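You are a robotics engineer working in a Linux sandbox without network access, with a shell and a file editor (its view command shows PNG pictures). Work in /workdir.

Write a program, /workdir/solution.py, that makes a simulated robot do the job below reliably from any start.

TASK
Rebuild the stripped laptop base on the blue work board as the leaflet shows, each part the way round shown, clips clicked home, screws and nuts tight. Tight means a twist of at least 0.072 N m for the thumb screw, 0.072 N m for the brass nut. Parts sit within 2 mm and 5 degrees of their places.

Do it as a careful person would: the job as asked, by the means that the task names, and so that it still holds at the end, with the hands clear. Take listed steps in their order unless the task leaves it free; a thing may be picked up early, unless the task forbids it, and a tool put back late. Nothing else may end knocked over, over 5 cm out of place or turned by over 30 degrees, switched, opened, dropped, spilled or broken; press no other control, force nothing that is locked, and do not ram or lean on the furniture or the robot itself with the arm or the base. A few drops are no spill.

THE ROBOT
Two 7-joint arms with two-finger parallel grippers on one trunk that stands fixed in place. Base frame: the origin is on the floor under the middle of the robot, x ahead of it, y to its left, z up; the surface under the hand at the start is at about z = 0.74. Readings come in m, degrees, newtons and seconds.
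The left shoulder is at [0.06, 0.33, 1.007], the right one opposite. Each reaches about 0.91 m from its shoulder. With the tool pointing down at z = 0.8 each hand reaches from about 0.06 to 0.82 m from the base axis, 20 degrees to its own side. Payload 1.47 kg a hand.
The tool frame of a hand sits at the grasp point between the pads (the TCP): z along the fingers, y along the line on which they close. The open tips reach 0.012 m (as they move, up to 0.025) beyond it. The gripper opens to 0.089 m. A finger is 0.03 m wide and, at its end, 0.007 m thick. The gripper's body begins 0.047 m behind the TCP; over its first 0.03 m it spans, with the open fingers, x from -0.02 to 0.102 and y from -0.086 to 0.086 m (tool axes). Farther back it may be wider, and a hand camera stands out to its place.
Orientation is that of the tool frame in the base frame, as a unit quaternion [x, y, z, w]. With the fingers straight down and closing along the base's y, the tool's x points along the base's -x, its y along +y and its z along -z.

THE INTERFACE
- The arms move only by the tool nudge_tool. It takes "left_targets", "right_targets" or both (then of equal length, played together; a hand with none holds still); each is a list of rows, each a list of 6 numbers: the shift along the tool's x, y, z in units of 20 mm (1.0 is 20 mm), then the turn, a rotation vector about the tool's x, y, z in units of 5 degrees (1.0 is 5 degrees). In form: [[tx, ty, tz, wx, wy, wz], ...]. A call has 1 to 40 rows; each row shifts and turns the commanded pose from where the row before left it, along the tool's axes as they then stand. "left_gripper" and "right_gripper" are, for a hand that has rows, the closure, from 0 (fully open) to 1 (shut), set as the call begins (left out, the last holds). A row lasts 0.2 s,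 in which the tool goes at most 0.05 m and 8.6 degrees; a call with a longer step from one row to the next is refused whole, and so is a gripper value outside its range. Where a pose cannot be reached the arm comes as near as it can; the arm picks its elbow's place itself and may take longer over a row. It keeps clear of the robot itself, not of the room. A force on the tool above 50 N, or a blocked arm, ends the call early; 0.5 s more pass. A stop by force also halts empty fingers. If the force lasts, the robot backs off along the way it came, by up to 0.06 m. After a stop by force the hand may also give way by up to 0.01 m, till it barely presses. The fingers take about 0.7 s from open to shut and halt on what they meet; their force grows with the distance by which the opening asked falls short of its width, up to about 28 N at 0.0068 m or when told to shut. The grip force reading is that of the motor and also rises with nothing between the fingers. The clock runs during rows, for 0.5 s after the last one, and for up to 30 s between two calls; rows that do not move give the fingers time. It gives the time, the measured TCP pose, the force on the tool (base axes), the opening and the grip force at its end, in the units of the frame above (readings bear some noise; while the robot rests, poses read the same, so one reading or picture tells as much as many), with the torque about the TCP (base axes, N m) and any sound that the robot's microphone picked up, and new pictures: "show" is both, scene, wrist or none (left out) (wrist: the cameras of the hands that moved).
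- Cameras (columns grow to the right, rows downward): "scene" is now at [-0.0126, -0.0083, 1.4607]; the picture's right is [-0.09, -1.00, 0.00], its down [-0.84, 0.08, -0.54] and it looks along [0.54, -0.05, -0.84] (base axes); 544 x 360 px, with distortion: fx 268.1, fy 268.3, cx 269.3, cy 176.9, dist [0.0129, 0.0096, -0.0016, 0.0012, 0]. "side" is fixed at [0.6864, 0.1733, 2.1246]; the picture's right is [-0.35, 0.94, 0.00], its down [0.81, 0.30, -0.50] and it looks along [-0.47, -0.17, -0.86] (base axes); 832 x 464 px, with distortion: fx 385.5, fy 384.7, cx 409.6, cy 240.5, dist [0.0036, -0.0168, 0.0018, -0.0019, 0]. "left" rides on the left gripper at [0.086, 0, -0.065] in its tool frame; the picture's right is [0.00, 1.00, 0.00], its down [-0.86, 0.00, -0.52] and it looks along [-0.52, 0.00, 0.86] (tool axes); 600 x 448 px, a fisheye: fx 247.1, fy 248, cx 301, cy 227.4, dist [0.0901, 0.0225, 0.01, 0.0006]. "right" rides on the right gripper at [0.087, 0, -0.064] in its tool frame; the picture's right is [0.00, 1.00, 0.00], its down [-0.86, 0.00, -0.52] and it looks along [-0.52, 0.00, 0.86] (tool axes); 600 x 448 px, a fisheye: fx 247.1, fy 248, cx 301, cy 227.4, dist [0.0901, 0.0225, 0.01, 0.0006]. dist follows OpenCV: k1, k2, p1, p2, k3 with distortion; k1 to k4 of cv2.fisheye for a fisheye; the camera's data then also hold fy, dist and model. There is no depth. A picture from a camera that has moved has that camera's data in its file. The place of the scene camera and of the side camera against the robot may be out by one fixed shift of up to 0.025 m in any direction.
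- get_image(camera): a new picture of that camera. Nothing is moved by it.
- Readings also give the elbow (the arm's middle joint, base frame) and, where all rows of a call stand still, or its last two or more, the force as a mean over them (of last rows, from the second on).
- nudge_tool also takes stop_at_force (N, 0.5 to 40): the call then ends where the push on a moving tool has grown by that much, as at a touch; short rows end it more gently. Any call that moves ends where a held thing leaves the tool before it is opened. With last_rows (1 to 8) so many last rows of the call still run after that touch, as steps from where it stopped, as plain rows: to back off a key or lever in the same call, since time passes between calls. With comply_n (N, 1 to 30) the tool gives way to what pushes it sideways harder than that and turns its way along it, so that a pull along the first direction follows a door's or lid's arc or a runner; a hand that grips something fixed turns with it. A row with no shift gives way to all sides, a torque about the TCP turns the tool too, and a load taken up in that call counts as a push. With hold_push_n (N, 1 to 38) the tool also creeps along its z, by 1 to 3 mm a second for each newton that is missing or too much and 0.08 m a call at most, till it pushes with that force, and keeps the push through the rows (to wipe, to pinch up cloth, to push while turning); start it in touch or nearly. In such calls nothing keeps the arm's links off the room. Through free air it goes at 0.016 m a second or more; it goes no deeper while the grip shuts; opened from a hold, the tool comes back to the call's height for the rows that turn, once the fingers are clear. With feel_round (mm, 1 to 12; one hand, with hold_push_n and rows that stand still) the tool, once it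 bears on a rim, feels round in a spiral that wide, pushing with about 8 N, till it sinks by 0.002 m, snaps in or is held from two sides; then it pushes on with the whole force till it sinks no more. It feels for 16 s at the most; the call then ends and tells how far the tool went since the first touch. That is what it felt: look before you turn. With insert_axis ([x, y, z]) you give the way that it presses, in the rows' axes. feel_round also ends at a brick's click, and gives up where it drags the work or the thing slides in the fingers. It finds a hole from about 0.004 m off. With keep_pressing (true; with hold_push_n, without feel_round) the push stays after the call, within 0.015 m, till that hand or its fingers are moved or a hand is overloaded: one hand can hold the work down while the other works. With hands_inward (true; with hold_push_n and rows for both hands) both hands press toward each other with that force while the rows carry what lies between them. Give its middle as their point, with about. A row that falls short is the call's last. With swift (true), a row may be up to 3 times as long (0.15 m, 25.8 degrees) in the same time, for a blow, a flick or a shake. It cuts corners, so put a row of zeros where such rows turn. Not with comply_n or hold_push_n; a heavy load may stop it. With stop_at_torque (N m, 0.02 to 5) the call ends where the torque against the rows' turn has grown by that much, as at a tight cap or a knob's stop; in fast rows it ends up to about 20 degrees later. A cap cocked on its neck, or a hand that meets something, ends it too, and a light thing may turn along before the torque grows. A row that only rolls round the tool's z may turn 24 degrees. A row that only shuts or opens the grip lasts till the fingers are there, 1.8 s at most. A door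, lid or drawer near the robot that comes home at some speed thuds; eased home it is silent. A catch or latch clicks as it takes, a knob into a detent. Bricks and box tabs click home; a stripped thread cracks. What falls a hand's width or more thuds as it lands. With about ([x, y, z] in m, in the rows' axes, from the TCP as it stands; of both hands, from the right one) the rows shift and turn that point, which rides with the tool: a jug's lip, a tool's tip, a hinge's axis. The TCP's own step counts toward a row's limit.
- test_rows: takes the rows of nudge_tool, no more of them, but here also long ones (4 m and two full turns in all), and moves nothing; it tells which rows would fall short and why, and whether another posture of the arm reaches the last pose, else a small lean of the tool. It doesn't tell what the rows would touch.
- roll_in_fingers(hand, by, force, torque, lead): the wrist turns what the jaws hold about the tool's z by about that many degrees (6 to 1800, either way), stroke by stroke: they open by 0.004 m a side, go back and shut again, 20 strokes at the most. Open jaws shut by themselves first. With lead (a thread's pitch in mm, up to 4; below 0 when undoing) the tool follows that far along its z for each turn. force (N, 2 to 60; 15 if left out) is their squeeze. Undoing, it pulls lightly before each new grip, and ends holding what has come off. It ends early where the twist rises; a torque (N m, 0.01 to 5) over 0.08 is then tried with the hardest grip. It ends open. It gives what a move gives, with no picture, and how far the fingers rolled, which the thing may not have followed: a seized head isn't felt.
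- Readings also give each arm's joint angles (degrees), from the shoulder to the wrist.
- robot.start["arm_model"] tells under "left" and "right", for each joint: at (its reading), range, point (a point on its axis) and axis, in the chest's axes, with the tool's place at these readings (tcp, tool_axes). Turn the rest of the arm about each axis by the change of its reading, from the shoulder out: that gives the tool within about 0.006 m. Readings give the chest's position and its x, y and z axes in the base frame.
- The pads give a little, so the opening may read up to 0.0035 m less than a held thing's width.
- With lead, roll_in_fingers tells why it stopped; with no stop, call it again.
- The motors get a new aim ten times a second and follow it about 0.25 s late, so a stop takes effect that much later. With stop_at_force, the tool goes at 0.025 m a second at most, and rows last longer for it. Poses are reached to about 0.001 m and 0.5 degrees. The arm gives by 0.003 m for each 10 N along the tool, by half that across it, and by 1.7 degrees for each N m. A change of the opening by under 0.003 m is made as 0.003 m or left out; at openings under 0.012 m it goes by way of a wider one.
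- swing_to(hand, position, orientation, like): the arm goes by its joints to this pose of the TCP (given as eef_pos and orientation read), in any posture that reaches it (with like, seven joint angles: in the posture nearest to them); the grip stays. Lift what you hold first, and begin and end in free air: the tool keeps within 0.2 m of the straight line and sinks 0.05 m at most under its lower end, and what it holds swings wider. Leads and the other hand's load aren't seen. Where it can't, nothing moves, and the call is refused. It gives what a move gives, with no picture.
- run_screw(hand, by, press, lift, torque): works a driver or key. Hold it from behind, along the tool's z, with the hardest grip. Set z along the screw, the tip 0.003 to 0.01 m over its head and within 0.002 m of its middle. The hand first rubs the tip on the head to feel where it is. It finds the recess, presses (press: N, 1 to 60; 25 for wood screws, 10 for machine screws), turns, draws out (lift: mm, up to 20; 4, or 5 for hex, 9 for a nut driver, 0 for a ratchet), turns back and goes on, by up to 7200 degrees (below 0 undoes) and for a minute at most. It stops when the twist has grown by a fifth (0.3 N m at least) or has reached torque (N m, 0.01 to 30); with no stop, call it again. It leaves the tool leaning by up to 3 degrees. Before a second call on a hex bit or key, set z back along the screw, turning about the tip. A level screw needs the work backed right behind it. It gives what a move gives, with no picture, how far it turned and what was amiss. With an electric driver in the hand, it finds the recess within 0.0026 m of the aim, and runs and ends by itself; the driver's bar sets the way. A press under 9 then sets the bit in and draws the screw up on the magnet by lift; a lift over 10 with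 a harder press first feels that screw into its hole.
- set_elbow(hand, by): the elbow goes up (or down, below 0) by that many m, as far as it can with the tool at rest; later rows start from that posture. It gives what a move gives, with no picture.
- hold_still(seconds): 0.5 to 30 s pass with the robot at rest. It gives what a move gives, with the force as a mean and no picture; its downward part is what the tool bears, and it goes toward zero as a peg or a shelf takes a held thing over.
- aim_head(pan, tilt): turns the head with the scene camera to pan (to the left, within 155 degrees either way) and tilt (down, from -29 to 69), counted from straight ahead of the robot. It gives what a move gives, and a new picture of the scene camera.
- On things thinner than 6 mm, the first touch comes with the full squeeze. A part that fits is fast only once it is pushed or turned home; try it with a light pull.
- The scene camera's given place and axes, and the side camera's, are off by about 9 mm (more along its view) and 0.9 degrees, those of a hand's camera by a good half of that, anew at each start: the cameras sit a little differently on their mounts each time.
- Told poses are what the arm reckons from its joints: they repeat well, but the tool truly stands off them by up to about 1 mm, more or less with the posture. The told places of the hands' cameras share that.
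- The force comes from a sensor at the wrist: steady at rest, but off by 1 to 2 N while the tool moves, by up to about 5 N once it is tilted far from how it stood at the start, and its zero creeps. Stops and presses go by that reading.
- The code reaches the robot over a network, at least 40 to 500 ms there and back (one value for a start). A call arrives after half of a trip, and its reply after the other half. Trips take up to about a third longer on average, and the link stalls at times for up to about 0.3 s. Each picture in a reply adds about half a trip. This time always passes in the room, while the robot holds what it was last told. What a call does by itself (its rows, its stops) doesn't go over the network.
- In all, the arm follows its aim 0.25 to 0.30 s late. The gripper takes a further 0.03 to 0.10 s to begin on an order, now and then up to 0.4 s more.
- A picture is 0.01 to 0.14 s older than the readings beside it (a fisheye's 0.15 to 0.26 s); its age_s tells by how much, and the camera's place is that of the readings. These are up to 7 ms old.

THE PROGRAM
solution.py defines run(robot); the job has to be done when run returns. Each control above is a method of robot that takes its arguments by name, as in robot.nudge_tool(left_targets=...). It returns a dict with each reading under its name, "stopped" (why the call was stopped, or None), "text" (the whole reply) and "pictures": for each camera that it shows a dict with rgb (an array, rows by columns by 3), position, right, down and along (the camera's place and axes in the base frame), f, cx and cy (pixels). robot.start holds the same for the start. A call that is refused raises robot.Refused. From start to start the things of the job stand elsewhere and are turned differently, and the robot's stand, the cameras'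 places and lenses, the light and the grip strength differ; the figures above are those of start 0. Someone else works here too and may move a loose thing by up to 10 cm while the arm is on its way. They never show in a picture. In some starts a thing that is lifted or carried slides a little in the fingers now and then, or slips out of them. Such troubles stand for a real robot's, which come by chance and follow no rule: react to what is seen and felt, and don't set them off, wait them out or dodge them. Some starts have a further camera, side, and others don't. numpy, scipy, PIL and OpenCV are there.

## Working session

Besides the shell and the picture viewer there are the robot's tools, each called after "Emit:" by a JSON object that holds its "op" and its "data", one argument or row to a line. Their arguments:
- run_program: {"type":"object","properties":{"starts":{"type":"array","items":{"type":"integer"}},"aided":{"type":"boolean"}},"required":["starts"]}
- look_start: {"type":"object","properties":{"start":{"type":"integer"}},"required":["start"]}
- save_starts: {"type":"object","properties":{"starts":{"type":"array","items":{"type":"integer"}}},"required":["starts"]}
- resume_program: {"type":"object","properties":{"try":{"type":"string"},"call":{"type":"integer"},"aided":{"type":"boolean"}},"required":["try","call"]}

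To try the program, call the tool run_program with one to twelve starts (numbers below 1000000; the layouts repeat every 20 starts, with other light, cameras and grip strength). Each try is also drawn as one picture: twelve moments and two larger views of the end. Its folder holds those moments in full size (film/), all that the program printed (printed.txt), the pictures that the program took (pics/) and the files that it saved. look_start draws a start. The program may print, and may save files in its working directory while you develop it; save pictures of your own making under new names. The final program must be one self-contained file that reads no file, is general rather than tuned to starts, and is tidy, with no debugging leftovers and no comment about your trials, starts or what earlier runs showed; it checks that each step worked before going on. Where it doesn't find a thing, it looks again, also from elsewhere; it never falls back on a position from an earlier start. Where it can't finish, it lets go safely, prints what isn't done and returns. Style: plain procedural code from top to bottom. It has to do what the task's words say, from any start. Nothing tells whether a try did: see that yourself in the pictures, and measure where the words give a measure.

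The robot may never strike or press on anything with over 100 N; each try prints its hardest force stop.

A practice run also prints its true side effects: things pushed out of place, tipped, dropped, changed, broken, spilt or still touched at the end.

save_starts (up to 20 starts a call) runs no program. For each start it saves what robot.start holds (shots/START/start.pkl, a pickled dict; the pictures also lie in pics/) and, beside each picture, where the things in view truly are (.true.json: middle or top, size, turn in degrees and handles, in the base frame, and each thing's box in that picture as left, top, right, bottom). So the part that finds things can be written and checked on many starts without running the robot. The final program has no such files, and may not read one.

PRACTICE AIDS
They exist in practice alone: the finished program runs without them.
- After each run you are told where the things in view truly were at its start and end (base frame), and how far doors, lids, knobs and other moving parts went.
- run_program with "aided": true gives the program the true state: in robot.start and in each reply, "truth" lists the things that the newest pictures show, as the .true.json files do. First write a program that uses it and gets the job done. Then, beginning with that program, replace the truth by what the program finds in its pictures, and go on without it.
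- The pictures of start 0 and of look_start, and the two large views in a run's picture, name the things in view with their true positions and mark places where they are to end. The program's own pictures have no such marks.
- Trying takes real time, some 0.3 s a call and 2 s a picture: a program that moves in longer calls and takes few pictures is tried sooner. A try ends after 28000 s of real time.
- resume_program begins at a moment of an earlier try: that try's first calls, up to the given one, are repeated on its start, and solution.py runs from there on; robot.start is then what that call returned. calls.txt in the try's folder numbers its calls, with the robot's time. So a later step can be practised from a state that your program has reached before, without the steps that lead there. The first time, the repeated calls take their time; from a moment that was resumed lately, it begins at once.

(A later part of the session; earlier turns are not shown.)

```bash
cd /workdir/dev; cat p7_plan.py
```

```text
# ---------------------------------------------------------------- what goes where, and how it is held

# The leaflet's steps: each part, what it is fitted to, and its place there.
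STEPS = [
    ("fan", "base", (68, -104, 1.5)),
    ("speaker", "base", (-90, 100, 0)),
    ("speaker", "base", (-90, -100, 0)),
    ("drive", "base", (-22, 80, 0.8)),
    ("switch card", "base", (35, 85, 4.7)),
    ("port card", "base", (-25, 134, 4.7)),
    ("jack", "base", (36.3, 138.5, 0)),
    ("mainboard", "base", (-18, -58, 7)),
    ("screw", "mainboard", (-46, 80, 1.6)),
    ("screw", "mainboard", (46, -8, 1.6)),
    ("processor", "mainboard", (10, -34, 4.6)),
    ("heat sink", "mainboard", (10, -34, 9)),
    ("nut", "mainboard", (10, -6, 10.6)),
    ("nut", "mainboard", (10, -62, 10.6)),
    ("memory", "mainboard", (24, 38, 4.6)),
    ("memory", "mainboard", (-28, 38, 4.6)),
    ("cell", "mainboard", (-32, -59, 3.6)),
    ("radio card", "mainboard", (-34, -26, 4.6)),
    ("battery", "base", (76, 34, 0)),
]

# How a part is lowered: the height of its guides or pegs over the seat, the force that ends the way down,
# and the greatest height over the seat at which it is let go.
ENTRIES = {
    "fan": (10, 9, 1.5), "speaker": (9, 7, 1.5), "drive": (5, 9, 2.6), "switch card": (6, 7, 1.5), "port card": (6, 7, 1.5),
    "jack": (4.5, 9, 3), "mainboard": (8, 7, 1.8), "screw": (6, 4, 3.2), "processor": (6, 4, 7), "heat sink": (14, 5, 2.6),
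    "nut": (7.5, 4, 4.2), "memory": (3, 6, 1.8), "cell": (4.5, 4, 5), "radio card": (3.5, 4, 3.5), "battery": (7, 9, 2.6),
}

# Grips in the part's frame, the best first: x, y and height of the fingertips, bearing of the closing line, width.
GRIPS = {
    "fan": [(0, 0, 6, 90, 56)],
    "speaker": [(0, y, z, 0, 16) for z in (5.5, 8.5) for y in (0, 7, -7)] + [(0, 0, 9.7, 90, 48)],
    "drive": [(0, 0, 2.5, 90, 54), (0, 0, 4.5, 90, 54)],
    "switch card": [(0, 0, 3.2, 0, 14)],
    "port card": [(0, 4, 2.8, 90, 14)],
    "jack": [(-6, 0, 6, 90, 16), (0, -9, 7.8, 0, 14), (-10, 0, 6, 90, 16)],
    "mainboard": [(10, -34, 9.2, 90, 59)],
    "screw": [(0, 0, 6, 0, 12.3)],
    "processor": [(0, 0, -1, 0, 35)],
    "heat sink": [(1.5, 0, 2, 90, 5.8)],
    "nut": [(0, 0, 4, 0, 12.4)],
    "memory": [(0, y, 0.3, 0, 30) for y in (0, 8, -8)],
    "cell": [(0, 3, -0.3, 0, 20)],
    "radio card": [(0, 0, -0.3, 90, 30)],
    "battery": [(0, y, 9, 0, 48) for y in (0, 15, -15)],
}

# The turns about its upright axis with which a part fits equally well, with room for the fingers.
TURNS = {"speaker": (0, 180), "switch card": (0, 180), "screw": range(0, 360, 30), "nut": range(0, 360, 30)}

# Where the fingertips press a part home: bearing of the closing line, gap, and height of the part's top.
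# The drive is pressed at its edges only.
PRESSES = {
    "fan": (90, 38, 10), "drive": (90, 46, 8), "jack": (0, 0, 13), "processor": (0, 0, 2.7), "memory": (90, 20, 4.2),
    "cell": (90, 0, 3.2), "radio card": (0, 0, 2.9), "battery": (90, 60, 18), "speaker": (90, 30, 13),
}

CLIPPED = ("fan", "drive", "jack", "memory", "cell", "radio card", "battery")

THREADED = ("screw", "nut")

# Parts that are held too lightly to be rubbed about on their seats.
LIGHTLY_HELD = ("processor", "cell", "radio card")

# Parts that may be dragged along under the fingertips.
DRAGGED = ("speaker", "port card", "jack", "screw", "processor", "nut", "memory", "cell", "radio card")

# The parts that lie on pads at first, and how far above the board that keeps them.
RESTS = {"mainboard": 14, "heat sink": 0, "memory": 8, "port card": 8, "switch card": 8, "processor": 8, "radio card": 8, "cell": 8}

# In a hand-over, how far a thing's top stands out of the one hand, and how much of that the other takes.
OFFERED, TAKEN = 5.0, 3.8


def on_board(x, y, z):
    return carry(world["board"]["pose"], [x, y, z])


def host_of(step):
    return next(thing for thing in built() if thing["name"] == step[1])


def seat_of(step):
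    return host_of(step)["pose"] @ shift(*step[2])


def all_but(thing):
    return [other for other in world["things"] if other is not thing]


def finger_points(width, gap, margin):
    """Points on the space that the fingertips sweep as they close from a gap to a width, and on the gripper's body."""
    xs = np.linspace(-15 - margin, 15 + margin, 13)
    ys = np.linspace(width / 2 + 1, gap / 2 + 7 + margin, 6)
    tip = tip_length(width)
    points = [(x, y, tip) for x in xs for y in ys] + [(x, y, tip - back) for x in xs[[0, -1]] for y in ys for back in (5, 10, 20, 30)]
    return np.array([(x, side * y, z) for x, y, z in points + [(102, 30, -45), (0, 86, -45)] for side in (1, -1)])


def crowding(tool, width, gap, obstacles):
    """A cost for fingers that would come down on or close to something."""
    cost = 0.0
    for margin, weight in ((0.5, 30), (2.5, 2)):
        points = carry(tool, finger_points(width, gap, margin))
        depths = heights_under(points, obstacles) + 0.2 - points[:, 2]
        cost += weight * (np.clip(depths.max(), 0, 1) + np.mean(np.clip(depths, 0, 4)))
    return cost


def strain(hand, tool):
    """A cost for a pose at or beyond the limits of an arm, near the other arm's shoulder, or with the camera near the leaflet."""
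    distance, across = (from_shoulder(whose, tool[:3, 3] - 150 * tool[:3, 2] * [1, 1, 0])[0] for whose in (hand, other_hand(hand)))
    beyond = carry(inverse(world["board"]["pose"]) @ tool, [110, 0, -65])[0] - 200
    twist = abs(wrist_angle(hand, tool) - 180)
    return (2 * max(distance - REACH, 0) + 0.02 * max(distance - 600, 0) + 0.04 * max(230 - distance, 0) + 0.15 * max(220 - across, 0)
            + 5 * max(twist - 168, 0) + 0.06 * max(twist - 140, 0) + max(beyond, 0))


def effort(hand, tool):
    return strain(hand, tool) + abs(wrist_angle(hand, tool) - present_wrist_angle(hand)) / 90


def setbacks(tool, gap):
    """A cost for a grip that is like those that have failed."""
    cost = 0
    for failed, failed_gap in world["failed"]:
        distance = math.dist(tool[:3, 3], failed[:3, 3])
        if distance < 13 and abs(tool[:3, 1] @ failed[:3, 1]) > 0.93:
            cost += 10 if distance < 2.5 and gap > failed_gap - 0.5 else 7
    return cost


def grip_pose(grip, flip):
    """The tool's pose in the frame of the part that it holds."""
    x, y, tip, bearing, width = grip
    return shift(x, y, tip + tip_length(width - 1)) @ turn("z", bearing + 90 + flip) @ DOWN


def best_turn(name, hand, seat, held, wrist):
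    """The cost and the turn of the best way for a hand to bring a part on to its seat."""
    ends = {angle: seat @ turn("z", angle) @ held for angle in TURNS.get(name, (0,))}
    return min((strain(hand, end) + abs(wrist_angle(hand, end) - wrist) / 90, angle) for angle, end in ends.items())


def upright_plans(thing, seat, hand):
    """Ways to take a thing from above: to put it on its seat, or else to move it to where it is better had."""
    name = thing["name"]
    spins = range(0, 360, 30) if name in ROUND else [0]
    for angle, (rank, grip), flip in itertools.product(spins, enumerate(GRIPS[name]), (0, 180)):
        pose, held = thing["pose"] @ turn("z", angle), grip_pose(grip, flip)
        cost = best_turn(name, hand, seat, held, wrist_angle(hand, pose @ held))[0]
        yield {"pose": pose, "held": held, "width": grip[4], "purpose": "put" if cost < 25 else "move", "cost": min(cost, 25) + 0.6 * rank}


def sidelong_plans(thing):
    """Ways to take a thing by two opposite sides as it lies: just to move it or, if fallen, to hand it over.

    For that, its top stays free for the other hand; of a thin thing, one end does."""
    name, pose = thing["name"], thing["pose"]
    down = -laid_flat(name, pose)[2, :3]
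    on_end = abs(down[2]) > 0.5
    for angle in range(0, 360, 30 if on_end and name in ROUND else 90):
        axes = frame([0, 0, 0], down, [1, 0, 0] if on_end else [0, 0, -1]) @ turn("z", angle)
        corners = corners_of(SHAPES[name], inverse(axes))
        bottom, height = corners[:, 2].max(), np.ptp(corners[:, 2])
        for rise in (-1, 0.3, 2.2, OFFERED - 0.8, 8.5):
            held_corners, met_corners = (corners[corners[:, 2] < bottom - rise - over] for over in (1.1, -0.3))
            if rise > height * (0.45 if name in ROUND else 0.65) or np.ptp(met_corners[:, 1]) > np.ptp(held_corners[:, 1]) + 0.8:
                continue
            low, high = held_corners[:, 1].min(), held_corners[:, 1].max()
            face = held_corners[np.abs(held_corners[:, 1] - (low + high) / 2) > (high - low) / 2 - 0.5, 0]
            places = [((face.min() + face.max()) / 2 + along, "move", 27 + 0.15 * abs(along))
                      for along in (0, 6, -6, 10, -10, 12, -12, 15, -15) if abs(along) < 11.5 + np.ptp(face) / 2]
            if down[2] > 0.5 and rise == OFFERED - 0.8:
                places.append((places[0][0], "hand over", 0))
            elif down[2] > 0.5 and height < OFFERED and name not in ROUND:
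                places += [(places[0][0] + end * 17, "hand over", 0) for end in (1, -1)]
            elif not on_end and angle == 0 and np.ptp(corners[:, 0]) > OFFERED + 3:
                places.append((corners[:, 0].min() + OFFERED + 15, "hand over", 0))
            for x, purpose, cost in places if high - low < FULL_GAP - 4 else ():
                held = axes @ shift(x, (low + high) / 2, bottom - rise - tip_length(high - low - 1))
                yield {"pose": pose, "held": held, "width": high - low, "purpose": purpose, "cost": cost + abs(rise - min(2.2, height - 4)) / 3}


def plan_grasp(thing, seat, hands):
    """The best way to take a thing, with room for the fingers, or None."""
    name, plans, best = thing["name"], [], None
    sidelong = [] if name in ("heat sink", "mainboard") else list(sidelong_plans(thing))
    ground = heights_under(middle_of(name, thing["pose"])[None], [])[0]
    for hand in hands:
        onward = min(strain(other_hand(hand), upright(other_hand(hand), seat[:3, 3], 180)), 40) * (name in THREADED)
        for plan in sidelong + (list(upright_plans(thing, seat, hand)) if tilt_of(thing["pose"]) < 45 else []):
            tool = plan["pose"] @ plan["held"]
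            sunk = np.clip(ground - carry(tool, [0, 0, tip_length(plan["width"])])[2], 0, 2)
            tool = shift(0, 0, max(sunk - 0.3, 0)) @ tool
            plans.append({**plan, "hand": hand, "tool": tool, "held": inverse(plan["pose"]) @ tool, "grounded": sunk > 0,
                          "cost": plan["cost"] + effort(hand, tool) + onward * (plan["purpose"] == "hand over")})
    obstacles = [other for other in all_but(thing) if math.dist(other["pose"][:2, 3], thing["pose"][:2, 3]) < 300]
    for plan in sorted(plans, key=lambda plan: plan["cost"])[:400]:
        for play_room, extra in ((9, 0), (6, 0.7), (3.5, 2.5)):
            gap = min(plan["width"] + play_room, FULL_GAP)
            cost = plan["cost"] + extra + setbacks(plan["tool"], gap)
            if best is None or cost < best["cost"]:
                crowded = crowding(shift(0, 0, 0.8 * plan["grounded"]) @ plan["tool"], plan["width"], gap, obstacles)
                if best is None or cost + crowded < best["cost"]:
                    best = {**plan, "cost": cost + crowded, "gap": gap, "crowded": crowded > 15}
    return best


def underside(thing):
    """Points all over the lower surface of a thing as it lies."""
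    corners, back = corners_of(SHAPES[thing["name"]], thing["pose"]), inverse(thing["pose"])
    points = np.array(list(itertools.product(*[np.arange(low + 0.5, high, 2) for low, high in zip(corners.min(0), corners.max(0))][:2], [0])))
    eye = points.mean(0) - [0, 0, 1e5]
    shares = cast(SHAPES[thing["name"]], carry(back, eye), carry(back, points))[1]
    return (eye + shares[:, None] * (points - eye))[np.isfinite(shares)]


def plan_drag(thing, hand):
    """Where to set the shut fingertips on a thing, and the shift that takes it to more room without climbing over anything."""
    ways = np.array([[length * turn("z", bearing)[:3, 0] for length in range(0, 61, 6)] for bearing in range(0, 360, 15)])

    def depths(points, margin):
        moved = ways[:, :, None] + np.expand_dims(points, (-3, -4))
        return highest_near(moved, all_but(thing), margin) - moved[..., 2]

    middle, tips, touches = middle_of(thing["name"], thing["pose"]), finger_points(-2, 0, 0)[:156], []
    for wrist, offset in itertools.product(range(40, 321, 20), (0, 9, -9)):
        tool = upright(hand, middle, wrist) @ shift(offset, 0, 0)
        touches.append(shift(0, 0, heights_under(carry(tool, tips), [thing]).max() - carry(tool, tips)[0, 2]) @ tool)
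    sunk = depths(underside(thing), 0).max(-1)
    sunk -= max(sunk[0, 0], 0)
    climbs = np.maximum(sunk - np.minimum.accumulate(np.maximum(sunk, -6), 1) - 1, 0)
    crowds = np.clip(depths(underside(thing), 11) - np.minimum(sunk, 0)[..., None], 0, 5).mean(-1)
    rubs = np.maximum(depths(np.array([carry(tool, tips[::3]) for tool in touches]), 2).max(-1) + 0.5, 0)
    costs = 3 * np.maximum.accumulate(climbs + rubs, -1) + 2 * crowds + 0.02 * np.linalg.norm(ways, axis=-1)
    costs += 0.3 * np.array([effort(hand, tool) + setbacks(tool, 0) for tool in touches])[:, None, None]
    touch, bearing, length = np.unravel_index(costs[..., 2:].argmin(), costs[..., 2:].shape)
    return touches[touch], ways[bearing, length + 2]


def free_place(thing, hand, seat):
    """A point on the board with room round it for a thing and the fingers, within reach of both hands and near a seat."""
    hulls = [cv2.convexHull(corners_of(solids_of(other), other["pose"])[:, :2].astype(np.float32)) for other in all_but(thing)]
    needed = 35 + max(solid["radius"] + np.linalg.norm(solid["middle"][:2]) for solid in SHAPES[thing["name"]])

    def cost(point):
        room = min(-cv2.pointPolygonTest(hull, tuple(point[:2]), True) for hull in hulls)
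        strains = [strain(h, upright(h, point, 180)) for h in HANDS]
        return max(needed - room, 0) + strains[HANDS.index(hand)] + min(sum(strains), 15) + 0.03 * math.dist(point, seat[:3, 3])

    return min((on_board(x, y, -3) for x in range(-165, 91, 15) for y in range(-390, 400, 15)), key=cost)
```

```bash
cd /workdir/dev; cat p8_about.py
```

```text
# ---------------------------------------------------------------- getting about

def within_reach(hand, pose, nearest=230):
    """The pose, moved to where the arm reaches with ease and keeps off the leaflet and the other arm's shoulder."""
    pose = pose.copy()
    pose[0, 3] = min(pose[0, 3], on_board(110, 0, 0)[0])
    for whose, least, most in ((other_hand(hand), 200, np.inf), (hand, nearest, 690)):
        distance, bearing = from_shoulder(whose, pose[:3, 3])
        pose[:2, 3] += (np.clip(distance, least, most) - distance) * turn("z", bearing)[:2, 0]
    return pose


def overlooking(hand, point, height, wrist=None):
    """A pose from which the hand's camera sees the surroundings of a point."""
    wrist = 180 - 140 * side_of(hand) if wrist is None else wrist
    return within_reach(hand, upright(hand, [*point[:2], level_of_board() + height], wrist) @ shift(-40, 0, 0), 290)


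def raised(pose, height):
    return shift(0, 0, max(level_of_board() + height - pose[2, 3], 0)) @ pose


def clear_of_things(pose, gap, room):
    """The pose, raised till the fingertips have some room under them."""
    points = carry(pose, finger_points(0, gap, 5))
    return shift(0, 0, max((heights_under(points, world["things"]) + room - points[:, 2]).max(), 0)) @ pose


def easy_wrist(hand):
    return float(np.clip(present_wrist_angle(hand), 60, 300))


def unwind(hand):
    """Goes up, and brings the arm into an easy posture."""
    move({hand: [raised(tool_pose(hand), 160)]})
    swing(hand, within_reach(hand, upright(hand, tool_pose(hand)[:3, 3], easy_wrist(hand)), 350))


def skimming(pose, thing, plan):
    """Stops on the way to a pose, or to just above it, that keep a held thing low over what lies under it."""
    corners = corners_of(SHAPES[thing["name"]])
    bulk = itertools.product(*[np.linspace(low, high, 2 + int((high - low) / 10)) for low, high in zip(corners.min(0), corners.max(0))])
    load = np.r_[carry(plan["grip"], list(bulk)), finger_points(plan["width"], plan["width"], 0)]
    stops = poses_through(plan["hand"], [pose], 20)
    points = np.array([carry(stop, load) for stop in stops])
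    needs = (np.maximum(highest_near(points, all_but(thing), 8), level_of_board() + 9) + 7 - points[..., 2]).max(1)
    apart = np.abs(np.arange(len(stops))[:, None] - np.arange(len(stops)))
    lifts = (needs - 8 * np.maximum(apart - 1, 0)).max(1)
    return [shift(0, 0, max(lift, 0)) @ stop for lift, stop in zip(lifts, stops)]


def overhead(hand, pose, height):
    """Stops that lead up, across and down to a pose."""
    now = aim_of(hand)
    stops = [] if close(shift(0, 0, pose[2, 3] - now[2, 3]) @ now, pose, 15, 15) else [raised(now, height), raised(pose, height)]
    return [stop for stop, end in zip(stops, (now, pose)) if stop[2, 3] > end[2, 3] + 1] + [pose]


def travel(hand, pose, gap=None, rest=2, height=85, load=None):
    """Goes to a pose, empty or with a load; if the arm's posture is in the way, it takes a better one and tries again."""
    for attempt in range(2):
        if attempt or wound_up(hand) or flipped(hand):
            note("UNWIND", attempt, inverse(pose) @ tool_pose(hand), reading(hand, "joint angles"))
            unwind(hand)
        stops = skimming(pose, *load) if load else overhead(hand, pose, height)
        reply = move({hand: stops}, None if gap is None else {hand: gap}, 25 if load else 45, rest)
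        if close(tool_pose(hand), stops[-1], 5, 3) and not flipped(hand) or "left the tool" in reply["text"]:
            break


def parking_pose(hand, wrist, height=150):
    return upright(hand, [400, 520 * side_of(hand), level_of_board() + height], wrist)


def park(hand):
    pose = parking_pose(hand, easy_wrist(hand))
    if math.dist(tool_pose(hand)[:3, 3], pose[:3, 3]) > 60:
        travel(hand, pose, rest=0)


# ---------------------------------------------------------------- learning where everything is

def find_base(views):
    sightings = [s for view in views for s in find("base", [view], (500, 0), (250, 400), 745, 3)]
    return max((s for s in sightings if s["rating"] > 1.5), key=rating_of, default=None)


def locate_base():
    """Finds the base in the first pictures, or else from higher up and farther back. Tells whether it did."""
    pictures = world["robot"].start["pictures"]
    base = find_base([make_view(hand, pictures[hand]) for hand in HANDS])
    for x, y in ((400, 150), (330, 200), (470, 130)):
        if base is None:
            move({hand: [shift(x, y * side_of(hand), 1040) @ DOWN] for hand in HANDS}, rest=2)
            base = find_base([look(hand) for hand in HANDS])
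    if base is not None:
        note("base", base["pose"], base["rating"])
        base.update(pose=laid_flat("base", base["pose"]), fitted=True)
        world.update(base=base, things=[base], board={"name": "board", "pose": base["pose"]})
    return base is not None


def survey_middle(hand):
    views = []
    for x, y in ((-150, 70 * side_of(hand)), (-20, 0)):
        travel(hand, overlooking(hand, on_board(x, y, 0), 145), FULL_GAP)
        views.append(look(hand))
    return views


def survey_ends():
    """Pictures of both ends of the board, taken with both hands at once."""
    views = []
    for x, y in ((-160, 400), (-160, 240), (-50, 240), (50, 240), (50, 400), (-50, 400)):
        move({hand: [overlooking(hand, on_board(x, y * side_of(hand), 0), 145)] for hand in HANDS}, dict.fromkeys(HANDS, FULL_GAP), rest=1)
        views += [look(hand) for hand in HANDS]
    return views


def calibrate(hand):
    """Looks at the bare base from many sides and touches its floor, to learn how the hand's camera sits.

    Returns two wide views of the base's surroundings, or None if the pictures don't agree."""
    views = survey_middle(hand)
    sightings = find("base", views[-1:], on_board(0, 0, 0)[:2], (30, 30), level_of_board(), 1) or [world["base"]]
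    base = fit(SHAPES["base"], laid_flat("base", sightings[0]["pose"]), views, [9, 9, 9, 0.1, 0.1, 2], (12, 6, 3, 2))[0]
    for wrist in (140, 55, -30):
        move({hand: [upright(hand, carry(base, [-20, -55, 60]), 180 - side_of(hand) * wrist)]}, {hand: 0}, rest=2)
        views.append(look(hand))
    mount, base, agreement = solve_mount(views, base)
    note("mount", hand, mount[:3, 3], base, agreement)
    if agreement < 0.3:
        return None
    pose = tool_pose(hand)
    pose[:2, 3] = carry(base, [-20, -55, 0])[:2]
    advance(hand, pose @ shift(0, 0, 60), 4)
    rise = tool_pose(hand)[2, 3] - tip_length(0) + 0.3 - carry(base, [-20, -55, 0])[2]
    world["mounts"][hand] = shift(0, 0, -rise) @ mount
    world["base"]["pose"] = world["board"]["pose"] = shift(0, 0, rise) @ base
    note("calibrated", hand, rise, world["base"]["pose"])
    travel(hand, parking_pose(hand, 180 - 140 * side_of(hand)), rest=0)
    return [remounted(view, world["mounts"][hand]) for view in views[:2]]


def doubt(name, pose):
    """How much speaks against a sighting: it is off the table or of a known thing, or a small thing would lie in another."""
    middle = middle_of(name, pose)
    x, y, _ = carry(inverse(world["board"]["pose"]), middle)
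    if not (-238 < x < 170 and abs(y) < 550):
        return 10
    if any(thing["name"] == name and math.dist(middle_of(name, thing["pose"]), middle) < 10 for thing in world["things"]):
        return 10
    points = middle + [(3, 0, 0), (-3, 0, 0), (0, 3, 0), (0, -3, 0)]
    loose = [thing for thing in world["things"] if thing["name"] not in (name, "support") and not thing.get("fitted")]
    return 1.5 * (name in SMALL and np.any(heights_under(points, loose) > max(middle[2], level_of_board() + 1)))


def search(name, views, count, centre, extent, heights):
    """The likeliest things of a kind within an extent of a centre, at about one of these heights over the board."""
    sightings = [s for height in heights for s in find(name, views, centre[:2], extent, level_of_board() + height, 2 + 3 * count)]
    for sighting in sightings:
        sighting.update(rating=sighting["rating"] - doubt(name, sighting["pose"]), misses=0, fumbles=0)
    found = []
    for _ in range(count):
        best = max(sightings, key=rating_of, default=None)
        if best and best["rating"] > (0.5 if name in GRIPS else 1.5):
            found.append(best)
            note("found", name, best["pose"], best["rating"])
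            for view in views:
                explain([best], view, 300)
            sightings = [s for s in sightings if s is not best and (
                math.dist(middle_of(name, s["pose"]), middle_of(name, best["pose"])) > 3 * SHAPES[name][0]["radius"]
                or suitability(name, s["pose"], best_views(name, s["pose"], views, 3)) > 0.3)]
    return found


def pad_under(thing):
    """The pad that a part lies on at first, and that stays behind as an obstacle."""
    corners = 0.7 * SHAPES[thing["name"]][0]["corners"]
    low, high = corners.min(0), corners.max(0)
    return {"name": "support", "pose": thing["pose"].copy(), "solids": [box(low[0], high[0], low[1], high[1], -20, -0.5, "pink")]}


def take_stock():
    """Finds the base, calibrates both hand cameras on it, and finds the parts. Tells whether it could."""
    if not locate_base():
        return False
    for hand in HANDS:
        swing(hand, parking_pose(hand, 180 - 140 * side_of(hand), 200))
    views = []
    for hand in HANDS:
        wide = calibrate(hand) or calibrate(hand)
        if wide is None:
            return False
        views += wide
    views += survey_ends()
    for view in views:
        view.pop("usual", None)
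    world["board"]["pose"] = fit(SHAPES["board"], world["board"]["pose"], views, [2, 2, 0.01, 0.01, 0.01, 0.5], (5, 3, 2, 1.5))[0]
    for view in views:
        explain([world["base"]], view, 3000)
    for name in ("mainboard", "battery", "drive", "fan", "heat sink", "foam", "memory", "port card", "switch card",
                 "processor", "radio card", "cell", "speaker", "nut", "jack", "sticker", "screw", "pad"):
        count = max(1, sum(step[0] == name for step in STEPS))
        found = search(name, views, count, on_board(-45, 0, 0), (190, 510), [RESTS.get(name, 0)])
        world["things"] += found + [pad_under(thing) for thing in found if name in RESTS]
    return True


def account_for(views, sought=None):
    """Marks the known things in the views: all of them, or those near a thing that is sought."""
    known = [other for other in all_but(sought) if other["name"] in SHAPES and (
        sought is None or math.dist(other["pose"][:2, 3], sought["pose"][:2, 3]) < 60 + SHAPES[other["name"]][0]["radius"])]
    for view in views:
        explain(known, view, 15)
    return views


def survey_round(point):
    """Pictures of the surroundings of a point, taken with the nearer hand."""
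    hand, views = min(HANDS, key=lambda hand: from_shoulder(hand, point)[0]), []
    park(other_hand(hand))
    for offset in ((-50, -60, 0), (-50, 60, 0), (50, 60, 0), (50, -60, 0)):
        travel(hand, overlooking(hand, point + offset, 125, easy_wrist(hand)), FULL_GAP)
        views.append(look(hand))
    return account_for(views)


def look_for(name, point):
    """Yields sightings of a missing part: from round a point, then from ever farther off. The weak ones come last."""
    centres, weak = [on_board(x, y, 0) for x in (-125, 35) for y in (-375, -125, 125, 375)], []
    for centre in [point] + sorted(centres, key=lambda centre: math.dist(centre, point)):
        found = search(name, survey_round(centre), 2, centre, (125, 140), (0, 10))
        weak += [sighting for sighting in found if sighting["rating"] <= 2]
        yield from (sighting for sighting in found if sighting["rating"] > 2)
    yield from sorted(weak, key=rating_of, reverse=True)[:3]
```

```bash
cd /workdir/dev; sed -n 1,300p p9_handle.py
```

```text
# ---------------------------------------------------------------- taking things

def look_at(hand, thing):
    return account_for([look(hand)], thing)[0]


def above(hand, thing, tool):
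    """A pose with the camera close over a thing, and the wrist turned as for the given pose of the tool."""
    point = middle_of(thing["name"], thing["pose"]) if thing["name"] != "heat sink" else carry(thing["pose"], [40, -22, 0])
    height = max(corners_of(SHAPES[thing["name"]], thing["pose"])[:, 2].max(), level_of_board() + 15) + 42
    pose = shift(*point[:2], height) @ turn("z", yaw_of(tool @ DOWN)) @ DOWN
    return clear_of_things(within_reach(hand, pose @ shift(-70, 0, 0)), FULL_GAP, 10)


def look_round(hand, thing):
    """Pictures of a small thing from all sides."""
    views, wrists = [], (35, 130, 230, 325)
    for wrist in wrists if present_wrist_angle(hand) < 180 else wrists[::-1]:
        pose = upright(hand, middle_of(thing["name"], thing["pose"]) + [0, 0, 48], wrist)
        travel(hand, clear_of_things(within_reach(hand, pose), FULL_GAP, 12), height=62)
        views.append(look_at(hand, thing))
    return views


def credible(sighting, allowance):
    """Whether a close look shows a thing well enough; among the many shapes inside the base that takes more."""
    x, y, _ = carry(inverse(world["base"]["pose"]), middle_of(sighting["name"], sighting["pose"]))
    return sighting["rating"] + allowance > (1.6 if abs(x) < 105 and abs(y) < 150 else 0.6)


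def approach(thing, seat):
    """Looks closely at a thing till a hand stands right over it, ready to take it. Returns the plan, or None."""
    name, plan = thing["name"], plan_grasp(thing, seat, HANDS)
    if plan is None:
        return None
    hand, views, moves, restarted = plan["hand"], [], 0, False
    park(other_hand(hand))
    while True:
        if not views:
            travel(hand, above(hand, thing, plan["tool"]), FULL_GAP)
            views.append(look_at(hand, thing))
        sighting = examine(thing, views)
        unsure = sighting["rating"] < 3.5 or tilt_of(sighting["pose"]) > 30
        if name in ("jack", "nut") and len(views) == 1 and credible(sighting, 0) and unsure:
            thing.update(sighting)
            views += look_round(hand, thing)
            sighting = examine(thing, views)
        if moves and not restarted and agreement_with(name, sighting["pose"], views[-1]) < 0.25:
            note("moved?", agreement_with(name, sighting["pose"], views[-1]))
            views, moves, restarted = [], 0, True
            continue
        if not credible(sighting, 0.8 * bool(moves)):
            return None
        thing.update(sighting)
        plan = plan_grasp(thing, seat, [hand])
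        if plan is None:
            return None
        ready = clear_of_things(plan["tool"] @ shift(0, 0, -22), plan["gap"] + 25, 4)
        note("plan", plan["hand"], plan["purpose"], plan["held"], plan["gap"], plan["cost"], agreement_with(name, sighting["pose"], views[-1]))
        if not (moves and close(ready, tool_pose(hand), 8, 12)):
            travel(hand, ready, min(plan["gap"] + 25, FULL_GAP), height=62)
            moves += 1
            if moves < 4:
                views.append(look_at(hand, thing))
                continue
        move({hand: [ready @ shift(0, 0, 3)]}, {hand: plan["gap"]}, stride=4, rest=1)
        return plan


def holds(plan):
    return max(plan["width"] - 3, 0.8) < gap_of(plan["hand"]) < plan["width"] + 2


def seen_in_hand(thing, grip, view):
    """The pose in the tool's frame at which a view shows a held thing, and how well it agrees."""
    view = {**view, "blockers": view["blockers"][:1]}
    pose, agreement = fit(SHAPES[thing["name"]], view["tool"] @ grip, [view], [2, 0.5, 1.5, 1, 3, 1], (6, 3, 2, 1.5), view["tool"])
    return inverse(view["tool"]) @ pose, agreement


def surface_of(thing, grip, view):
    """Points on a held thing, in its own frame, and the tones that a view shows there."""
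    pose = view["tool"] @ grip
    rows, columns, _, distances = covered(SHAPES[thing["name"]], pose, view, 2, view["blockers"][:1])
    points = carry(view["pose"], world["rays"][view["camera"]][rows, columns] * distances[:, None])
    return carry(inverse(pose), points), view["tones"][rows, columns]


def unlikeness(surface, grip, view):
    """How little a view shows a held thing's surface where a grip puts it: from 0, just alike, to 1, unrelated."""
    points = carry(view["tool"] @ grip, surface[0])
    seen = in_sight(view, points)
    if seen.sum() < 0.3 * len(seen) + 5:
        return 1.0
    now, before = sample(view["tones"], project(view, points[seen])[None])[0], surface[1][seen]
    return 1 - float(unit((now - now.mean(0)).ravel()) @ unit((before - before.mean(0)).ravel()))


def take(thing, plan):
    """Closes the hand on a thing, and notes how the thing sits in it. Tells whether it holds.

    The heat sink's pipe is low, so the fingertips first feel for the plate beside it."""
    hand, beyond = plan["hand"], 4 * (thing["name"] == "heat sink")
    short = advance(hand, plan["tool"] @ shift(0, 0, beyond), 4, 4) - beyond
    if beyond and short < 3.5:
        note("felt plate", short)
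        plan["tool"], short = plan["tool"] @ shift(0, 0, -short), 0
    note("down", short, (inverse(plan["tool"]) @ tool_pose(hand))[:3, 3], gap_of(hand), reading(hand, "force"))
    if short < 2:
        for squeeze in (2, 8) if thing["name"] in LIGHTLY_HELD else (8,):
            set_gap(hand, max(plan["width"] - squeeze, 0))
        error = inverse(tool_pose(hand)) @ plan["tool"]
        note("shut", error, gap_of(hand), reading(hand, "force"), reading(hand, "grasp_force"))
        if holds(plan):
            view = look(hand)
            plan["grip"] = shift(error[0, 3], 0, error[2, 3]) @ turn("y", rotation_of(error)[1]) @ inverse(plan["held"])
            plan["seen"] = seen_in_hand(thing, plan["grip"], view)[0]
            plan["surface"] = surface_of(thing, plan["seen"], view)
            note("in hand", (plan["seen"] - plan["grip"])[:3, 3], rotation_of(plan["seen"] @ inverse(plan["grip"])))
            thing.update(pose=plan["pose"], guessed=False, fumbles=0)
            world["snapped"] = False
            return True
        set_gap(hand, plan["gap"])
    world["failed"].append((plan["tool"], plan["gap"]))
    thing.update(misses=thing["misses"] + (0.3 if thing["rating"] > 3 else 1), fumbles=thing["fumbles"] + 1)
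    world["upset"] = True
    withdraw(hand, 30)
    return False


def drag(thing, hand):
    """Drags a thing that the fingers can't get round a little way, under their tips."""
    tool, way = plan_drag(thing, hand)
    travel(hand, clear_of_things(tool @ shift(0, 0, -8), 0, 2), 0, height=62)
    short = advance(hand, tool @ shift(0, 0, 4), 3)
    start = pushed(hand, aim_of(hand), 1.5)
    move({hand: [start]})
    note("drag", short - 4, way, reading(hand, "force"))
    if move({hand: [shift(*way) @ start]}, stride=3, hold_push_n=5, stop_at_force=14)["stopped"] == "refused":
        move({hand: [shift(*way) @ start]}, stride=4, stop_at_force=12)
    note("dragged", (aim_of(hand) - start)[:3, 3], reading(hand, "force"))
    thing.update(pose=shift(*(aim_of(hand) - start)[:3, 3] / 2) @ thing["pose"], fumbles=0, fallen=True)
    world["failed"] = [(tool, 0)]
    withdraw(hand, 30)


def still_held(thing, plan):
    """Notes where a held thing now is, or about where it has fallen. Tells whether it is still in the hand."""
    thing["pose"] = tool_pose(plan["hand"]) @ plan["grip"]
    if not holds(plan):
        note("LOST", thing["name"], thing["pose"], gap_of(plan["hand"]))
        corners = corners_of(SHAPES[thing["name"]], thing["pose"])
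        thing["pose"][2, 3] -= (corners[:, 2] - heights_under(corners, all_but(thing))).min()
        thing["fallen"] = world["upset"] = True
    return holds(plan)


def bring(thing, plan, pose):
    """Carries a held thing to a pose of the tool or just above it, or lets it go if it is fast. Tells whether it is still held."""
    hand = plan["hand"]
    if move({hand: [aim_of(hand) @ shift(0, 0, -12)]}, stride=4, stop_at_force=12)["stopped"] and holds(plan):
        note("FAST", reading(hand, "force"))
        thing.update(misses=thing["misses"] + 1, fast=True)
        release(plan)
        return False
    if still_held(thing, plan):
        travel(hand, pose, load=(thing, plan))
    return still_held(thing, plan)


def release(plan):
    set_gap(plan["hand"], min(plan["width"] + 4.5, FULL_GAP))
    withdraw(plan["hand"], 24, 2)


def lay_down(thing, plan, seat):
    """Lays a held thing on a free part of the board."""
    name, hand = thing["name"], plan["hand"]
    place = free_place(thing, hand, seat)
    lying = laid_flat(name, upright(hand, place, 100 if present_wrist_angle(hand) < 180 else 260) @ plan["grip"])
    lying = shift(*(place - middle_of(name, lying))[:2], place[2] - corners_of(SHAPES[name], lying)[:, 2].min()) @ lying
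    pose = lying @ inverse(plan["grip"])
    if bring(thing, plan, shift(0, 0, 14) @ pose):
        advance(hand, pose, 4, 3)
        note("laid", (tool_pose(hand) - pose)[:3, 3], reading(hand, "force"))
        thing["pose"] = lying
        release(plan)


def hand_over(thing, plan, seat):
    """Turns a held thing's top toward the other hand, which takes it from there. Returns that hand's plan, or None."""
    name, giver, taker = thing["name"], plan["hand"], other_hand(plan["hand"])
    inverted = plan["grip"][2, 2] > 0.5
    beside = min((on_board(-30, y, 72) for y in (235, -235)), key=lambda point: abs(point[1]))
    place, yaw, lean, across = ([430, 0, level_of_board() + 190], 90, 90, [1, 0, 0]) if inverted else (beside, -90, -35, [0, 0, -1])
    if not bring(thing, plan, shift(*place) @ turn("z", yaw * side_of(giver)) @ DOWN @ turn("y", lean)):
        return None
    held = frame([0, 0, 0], [0, 0, -1], plan["grip"][:3, :3].T @ across)
    corners = corners_of(SHAPES[name], inverse(held))
    top = corners[corners[:, 2] < corners[:, 2].min() + TAKEN]
    width, views, (x, y, _) = np.ptp(top[:, 1]), [], (top.min(0) + top.max(0)) / 2
    if np.ptp(corners[:, 2]) < OFFERED:
        x = 2 * x - (inverse(held) @ plan["held"])[0, 3]
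    held = held @ shift(x, y, top[:, 2].min() + TAKEN - tip_length(width - 1))
    for x, z in ((-45, -30), (0, -22)):
        travel(taker, thing["pose"] @ held @ shift(x, 0, z), min(width + 33, FULL_GAP))
        views.append(look(taker))
        thing["pose"], agreement = fit(SHAPES[name], thing["pose"], views, [3, 3, 3, 1, 1, 0.01], (9, 5, 3, 1.5), thing["pose"],
                                       [(fingers(gap_of(giver), 0.6), tool_pose(giver))])
        note("offered", (inverse(tool_pose(giver)) @ thing["pose"] - plan["grip"])[:3, 3], agreement, inverse(thing["pose"] @ held) @ tool_pose(taker))
    direct = name in THREADED and best_turn(name, taker, seat, held, 315)[0] < 25
    taking = {"hand": taker, "pose": thing["pose"], "held": held, "tool": thing["pose"] @ held, "width": width, "gap": width + 8,
              "purpose": "put" if direct else "move"}
    move({taker: [taking["tool"] @ shift(0, 0, -15)]}, {taker: taking["gap"]}, stride=4, rest=1)
    if agreement > 0.25 and take(thing, taking):
        set_gap(giver, min(plan["width"] + 10, FULL_GAP))
        aside = shift(*-10 * thing["pose"][:3, 2]) @ aim_of(giver)
        move({giver: [aside, aside @ shift(0, 0, -50)]}, stride=15)
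        park(giver)
        unwind(taker)
        thing["upended"] = False
        return taking
    park(taker)
    lay_down(thing, plan, seat)
    return None


# ---------------------------------------------------------------- fitting parts

def refit_host(step, views, extra=()):
    """Fits the base or the mainboard to views from near a seat, and lets all that is fitted follow."""
    host = host_of(step)
    blockers = [(SHAPES[t["name"]], t["pose"]) for t in built() if t is not host and t is not world["base"]]
    pose, agreement = fit(SHAPES[host["name"]], host["pose"], views, [2, 2, 0.6, 0.15, 0.15, 0.6], (6, 3, 2, 1.5), blockers=blockers + list(extra))
    note("host", host["name"], (pose @ shift(*step[2]))[:3, 3] - seat_of(step)[:3, 3], rotation_of(inverse(host["pose"]) @ pose), agreement)
    if agreement > 0.3:
        change = pose @ inverse(host["pose"])
        for thing in built():
            thing["pose"] = change @ thing["pose"]


def follow_slip(thing, plan, view, afresh):
    """Corrects the grip for any slide since the thing was taken; afresh, it goes by this view alone."""
    unmoved = unlikeness(plan["surface"], plan["seen"], view)
    if unmoved > 0.08:
        slides = [seen_in_hand(thing, shift(x, 0, z) @ plan["seen"], view)[0] for x, z in ((0, 0), (0, 3), (0, 6), (0, 9), (5, 0), (-5, 0))]
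        seen = min(slides, key=lambda slide: unlikeness(plan["surface"], slide, view))
        note("slip", unmoved, unlikeness(plan["surface"], seen, view), (seen - plan["seen"])[:3, 3], rotation_of(seen @ inverse(plan["seen"])))
        if unlikeness(plan["surface"], seen, view) < 0.6 * unmoved:
            plan.update(grip=seen @ inverse(plan["seen"]) @ plan["grip"], seen=seen)
    if afresh:
        seen, agreement = seen_in_hand(thing, plan["seen"], view)
        note("afresh", (seen - plan["grip"])[:3, 3], rotation_of(seen @ inverse(plan["grip"])), agreement)
        if agreement > 0.3:
            plan["grip"] = seen


def start_thread(hand):
    """Turns a screw or nut that stands on its thread by most of a turn. Tells whether it then holds against a light pull."""
    start = aim_of(hand)
    down = pushed(hand, start, 2.5)
    play({hand: [start] + [down @ turn("z", angle) for angle in np.arange(0, present_wrist_angle(hand) - 40, 15)]}, stop_at_torque=0.15)
    note("turned", inverse(start) @ tool_pose(hand), reading(hand, "force"), reading(hand, "moment"))
    end = shift(*(start - down)[:3, 3]) @ aim_of(hand)
    move({hand: [end @ shift(0, 0, -2.5)]}, stride=2.5, rest=2)
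    pull = -reading(hand, "force")[2]
    note("pulled", inverse(start) @ tool_pose(hand), reading(hand, "force"))
    move({hand: [end]})
    return pull > 1.2


def put(thing, step, plan):
    """Brings a held part on to its seat and lets it go there. Tells whether it did."""
    name, hand = thing["name"], plan["hand"]
    entry, force, landing = ENTRIES[name]
    wrist = 315 if name in THREADED else present_wrist_angle(hand)
    turned = turn("z", best_turn(name, hand, seat_of(step), inverse(plan["grip"]), wrist)[1])

    def goal(height):
        return shift(0, 0, height) @ seat_of(step) @ turned @ inverse(plan["grip"])

    def offset():
        return inverse(seat_of(step) @ turned) @ tool_pose(hand) @ plan["grip"]

    for attempt in range(2):
        if not bring(thing, plan, within_reach(hand, goal(entry + 9) @ shift(-50, 0, 0))):
            return False
        views = [look(hand)]
        move({hand: skimming(goal(entry + 7), thing, plan) + [goal(entry + 7)]}, stride=25, rest=2)
        if not still_held(thing, plan):
            return False
        views.append(look(hand))
        follow_slip(thing, plan, views[-1], attempt > 0 or name == "mainboard")
        for view in views:
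            view["blockers"].append((SHAPES[name], view["tool"] @ plan["grip"]))
        refit_host(step, views)
        move({hand: [goal(entry + 3), goal(-4)]}, stride=1.5, stop_at_force=force)
        note("touch", offset(), reading(hand, "force"), reading(hand, "moment"), gap_of(hand))
        if offset()[2, 3] > landing and holds(plan) and name not in LIGHTLY_HELD:
            stay(hand, 3, hold_push_n=force + 1, feel_round=2.5)
```

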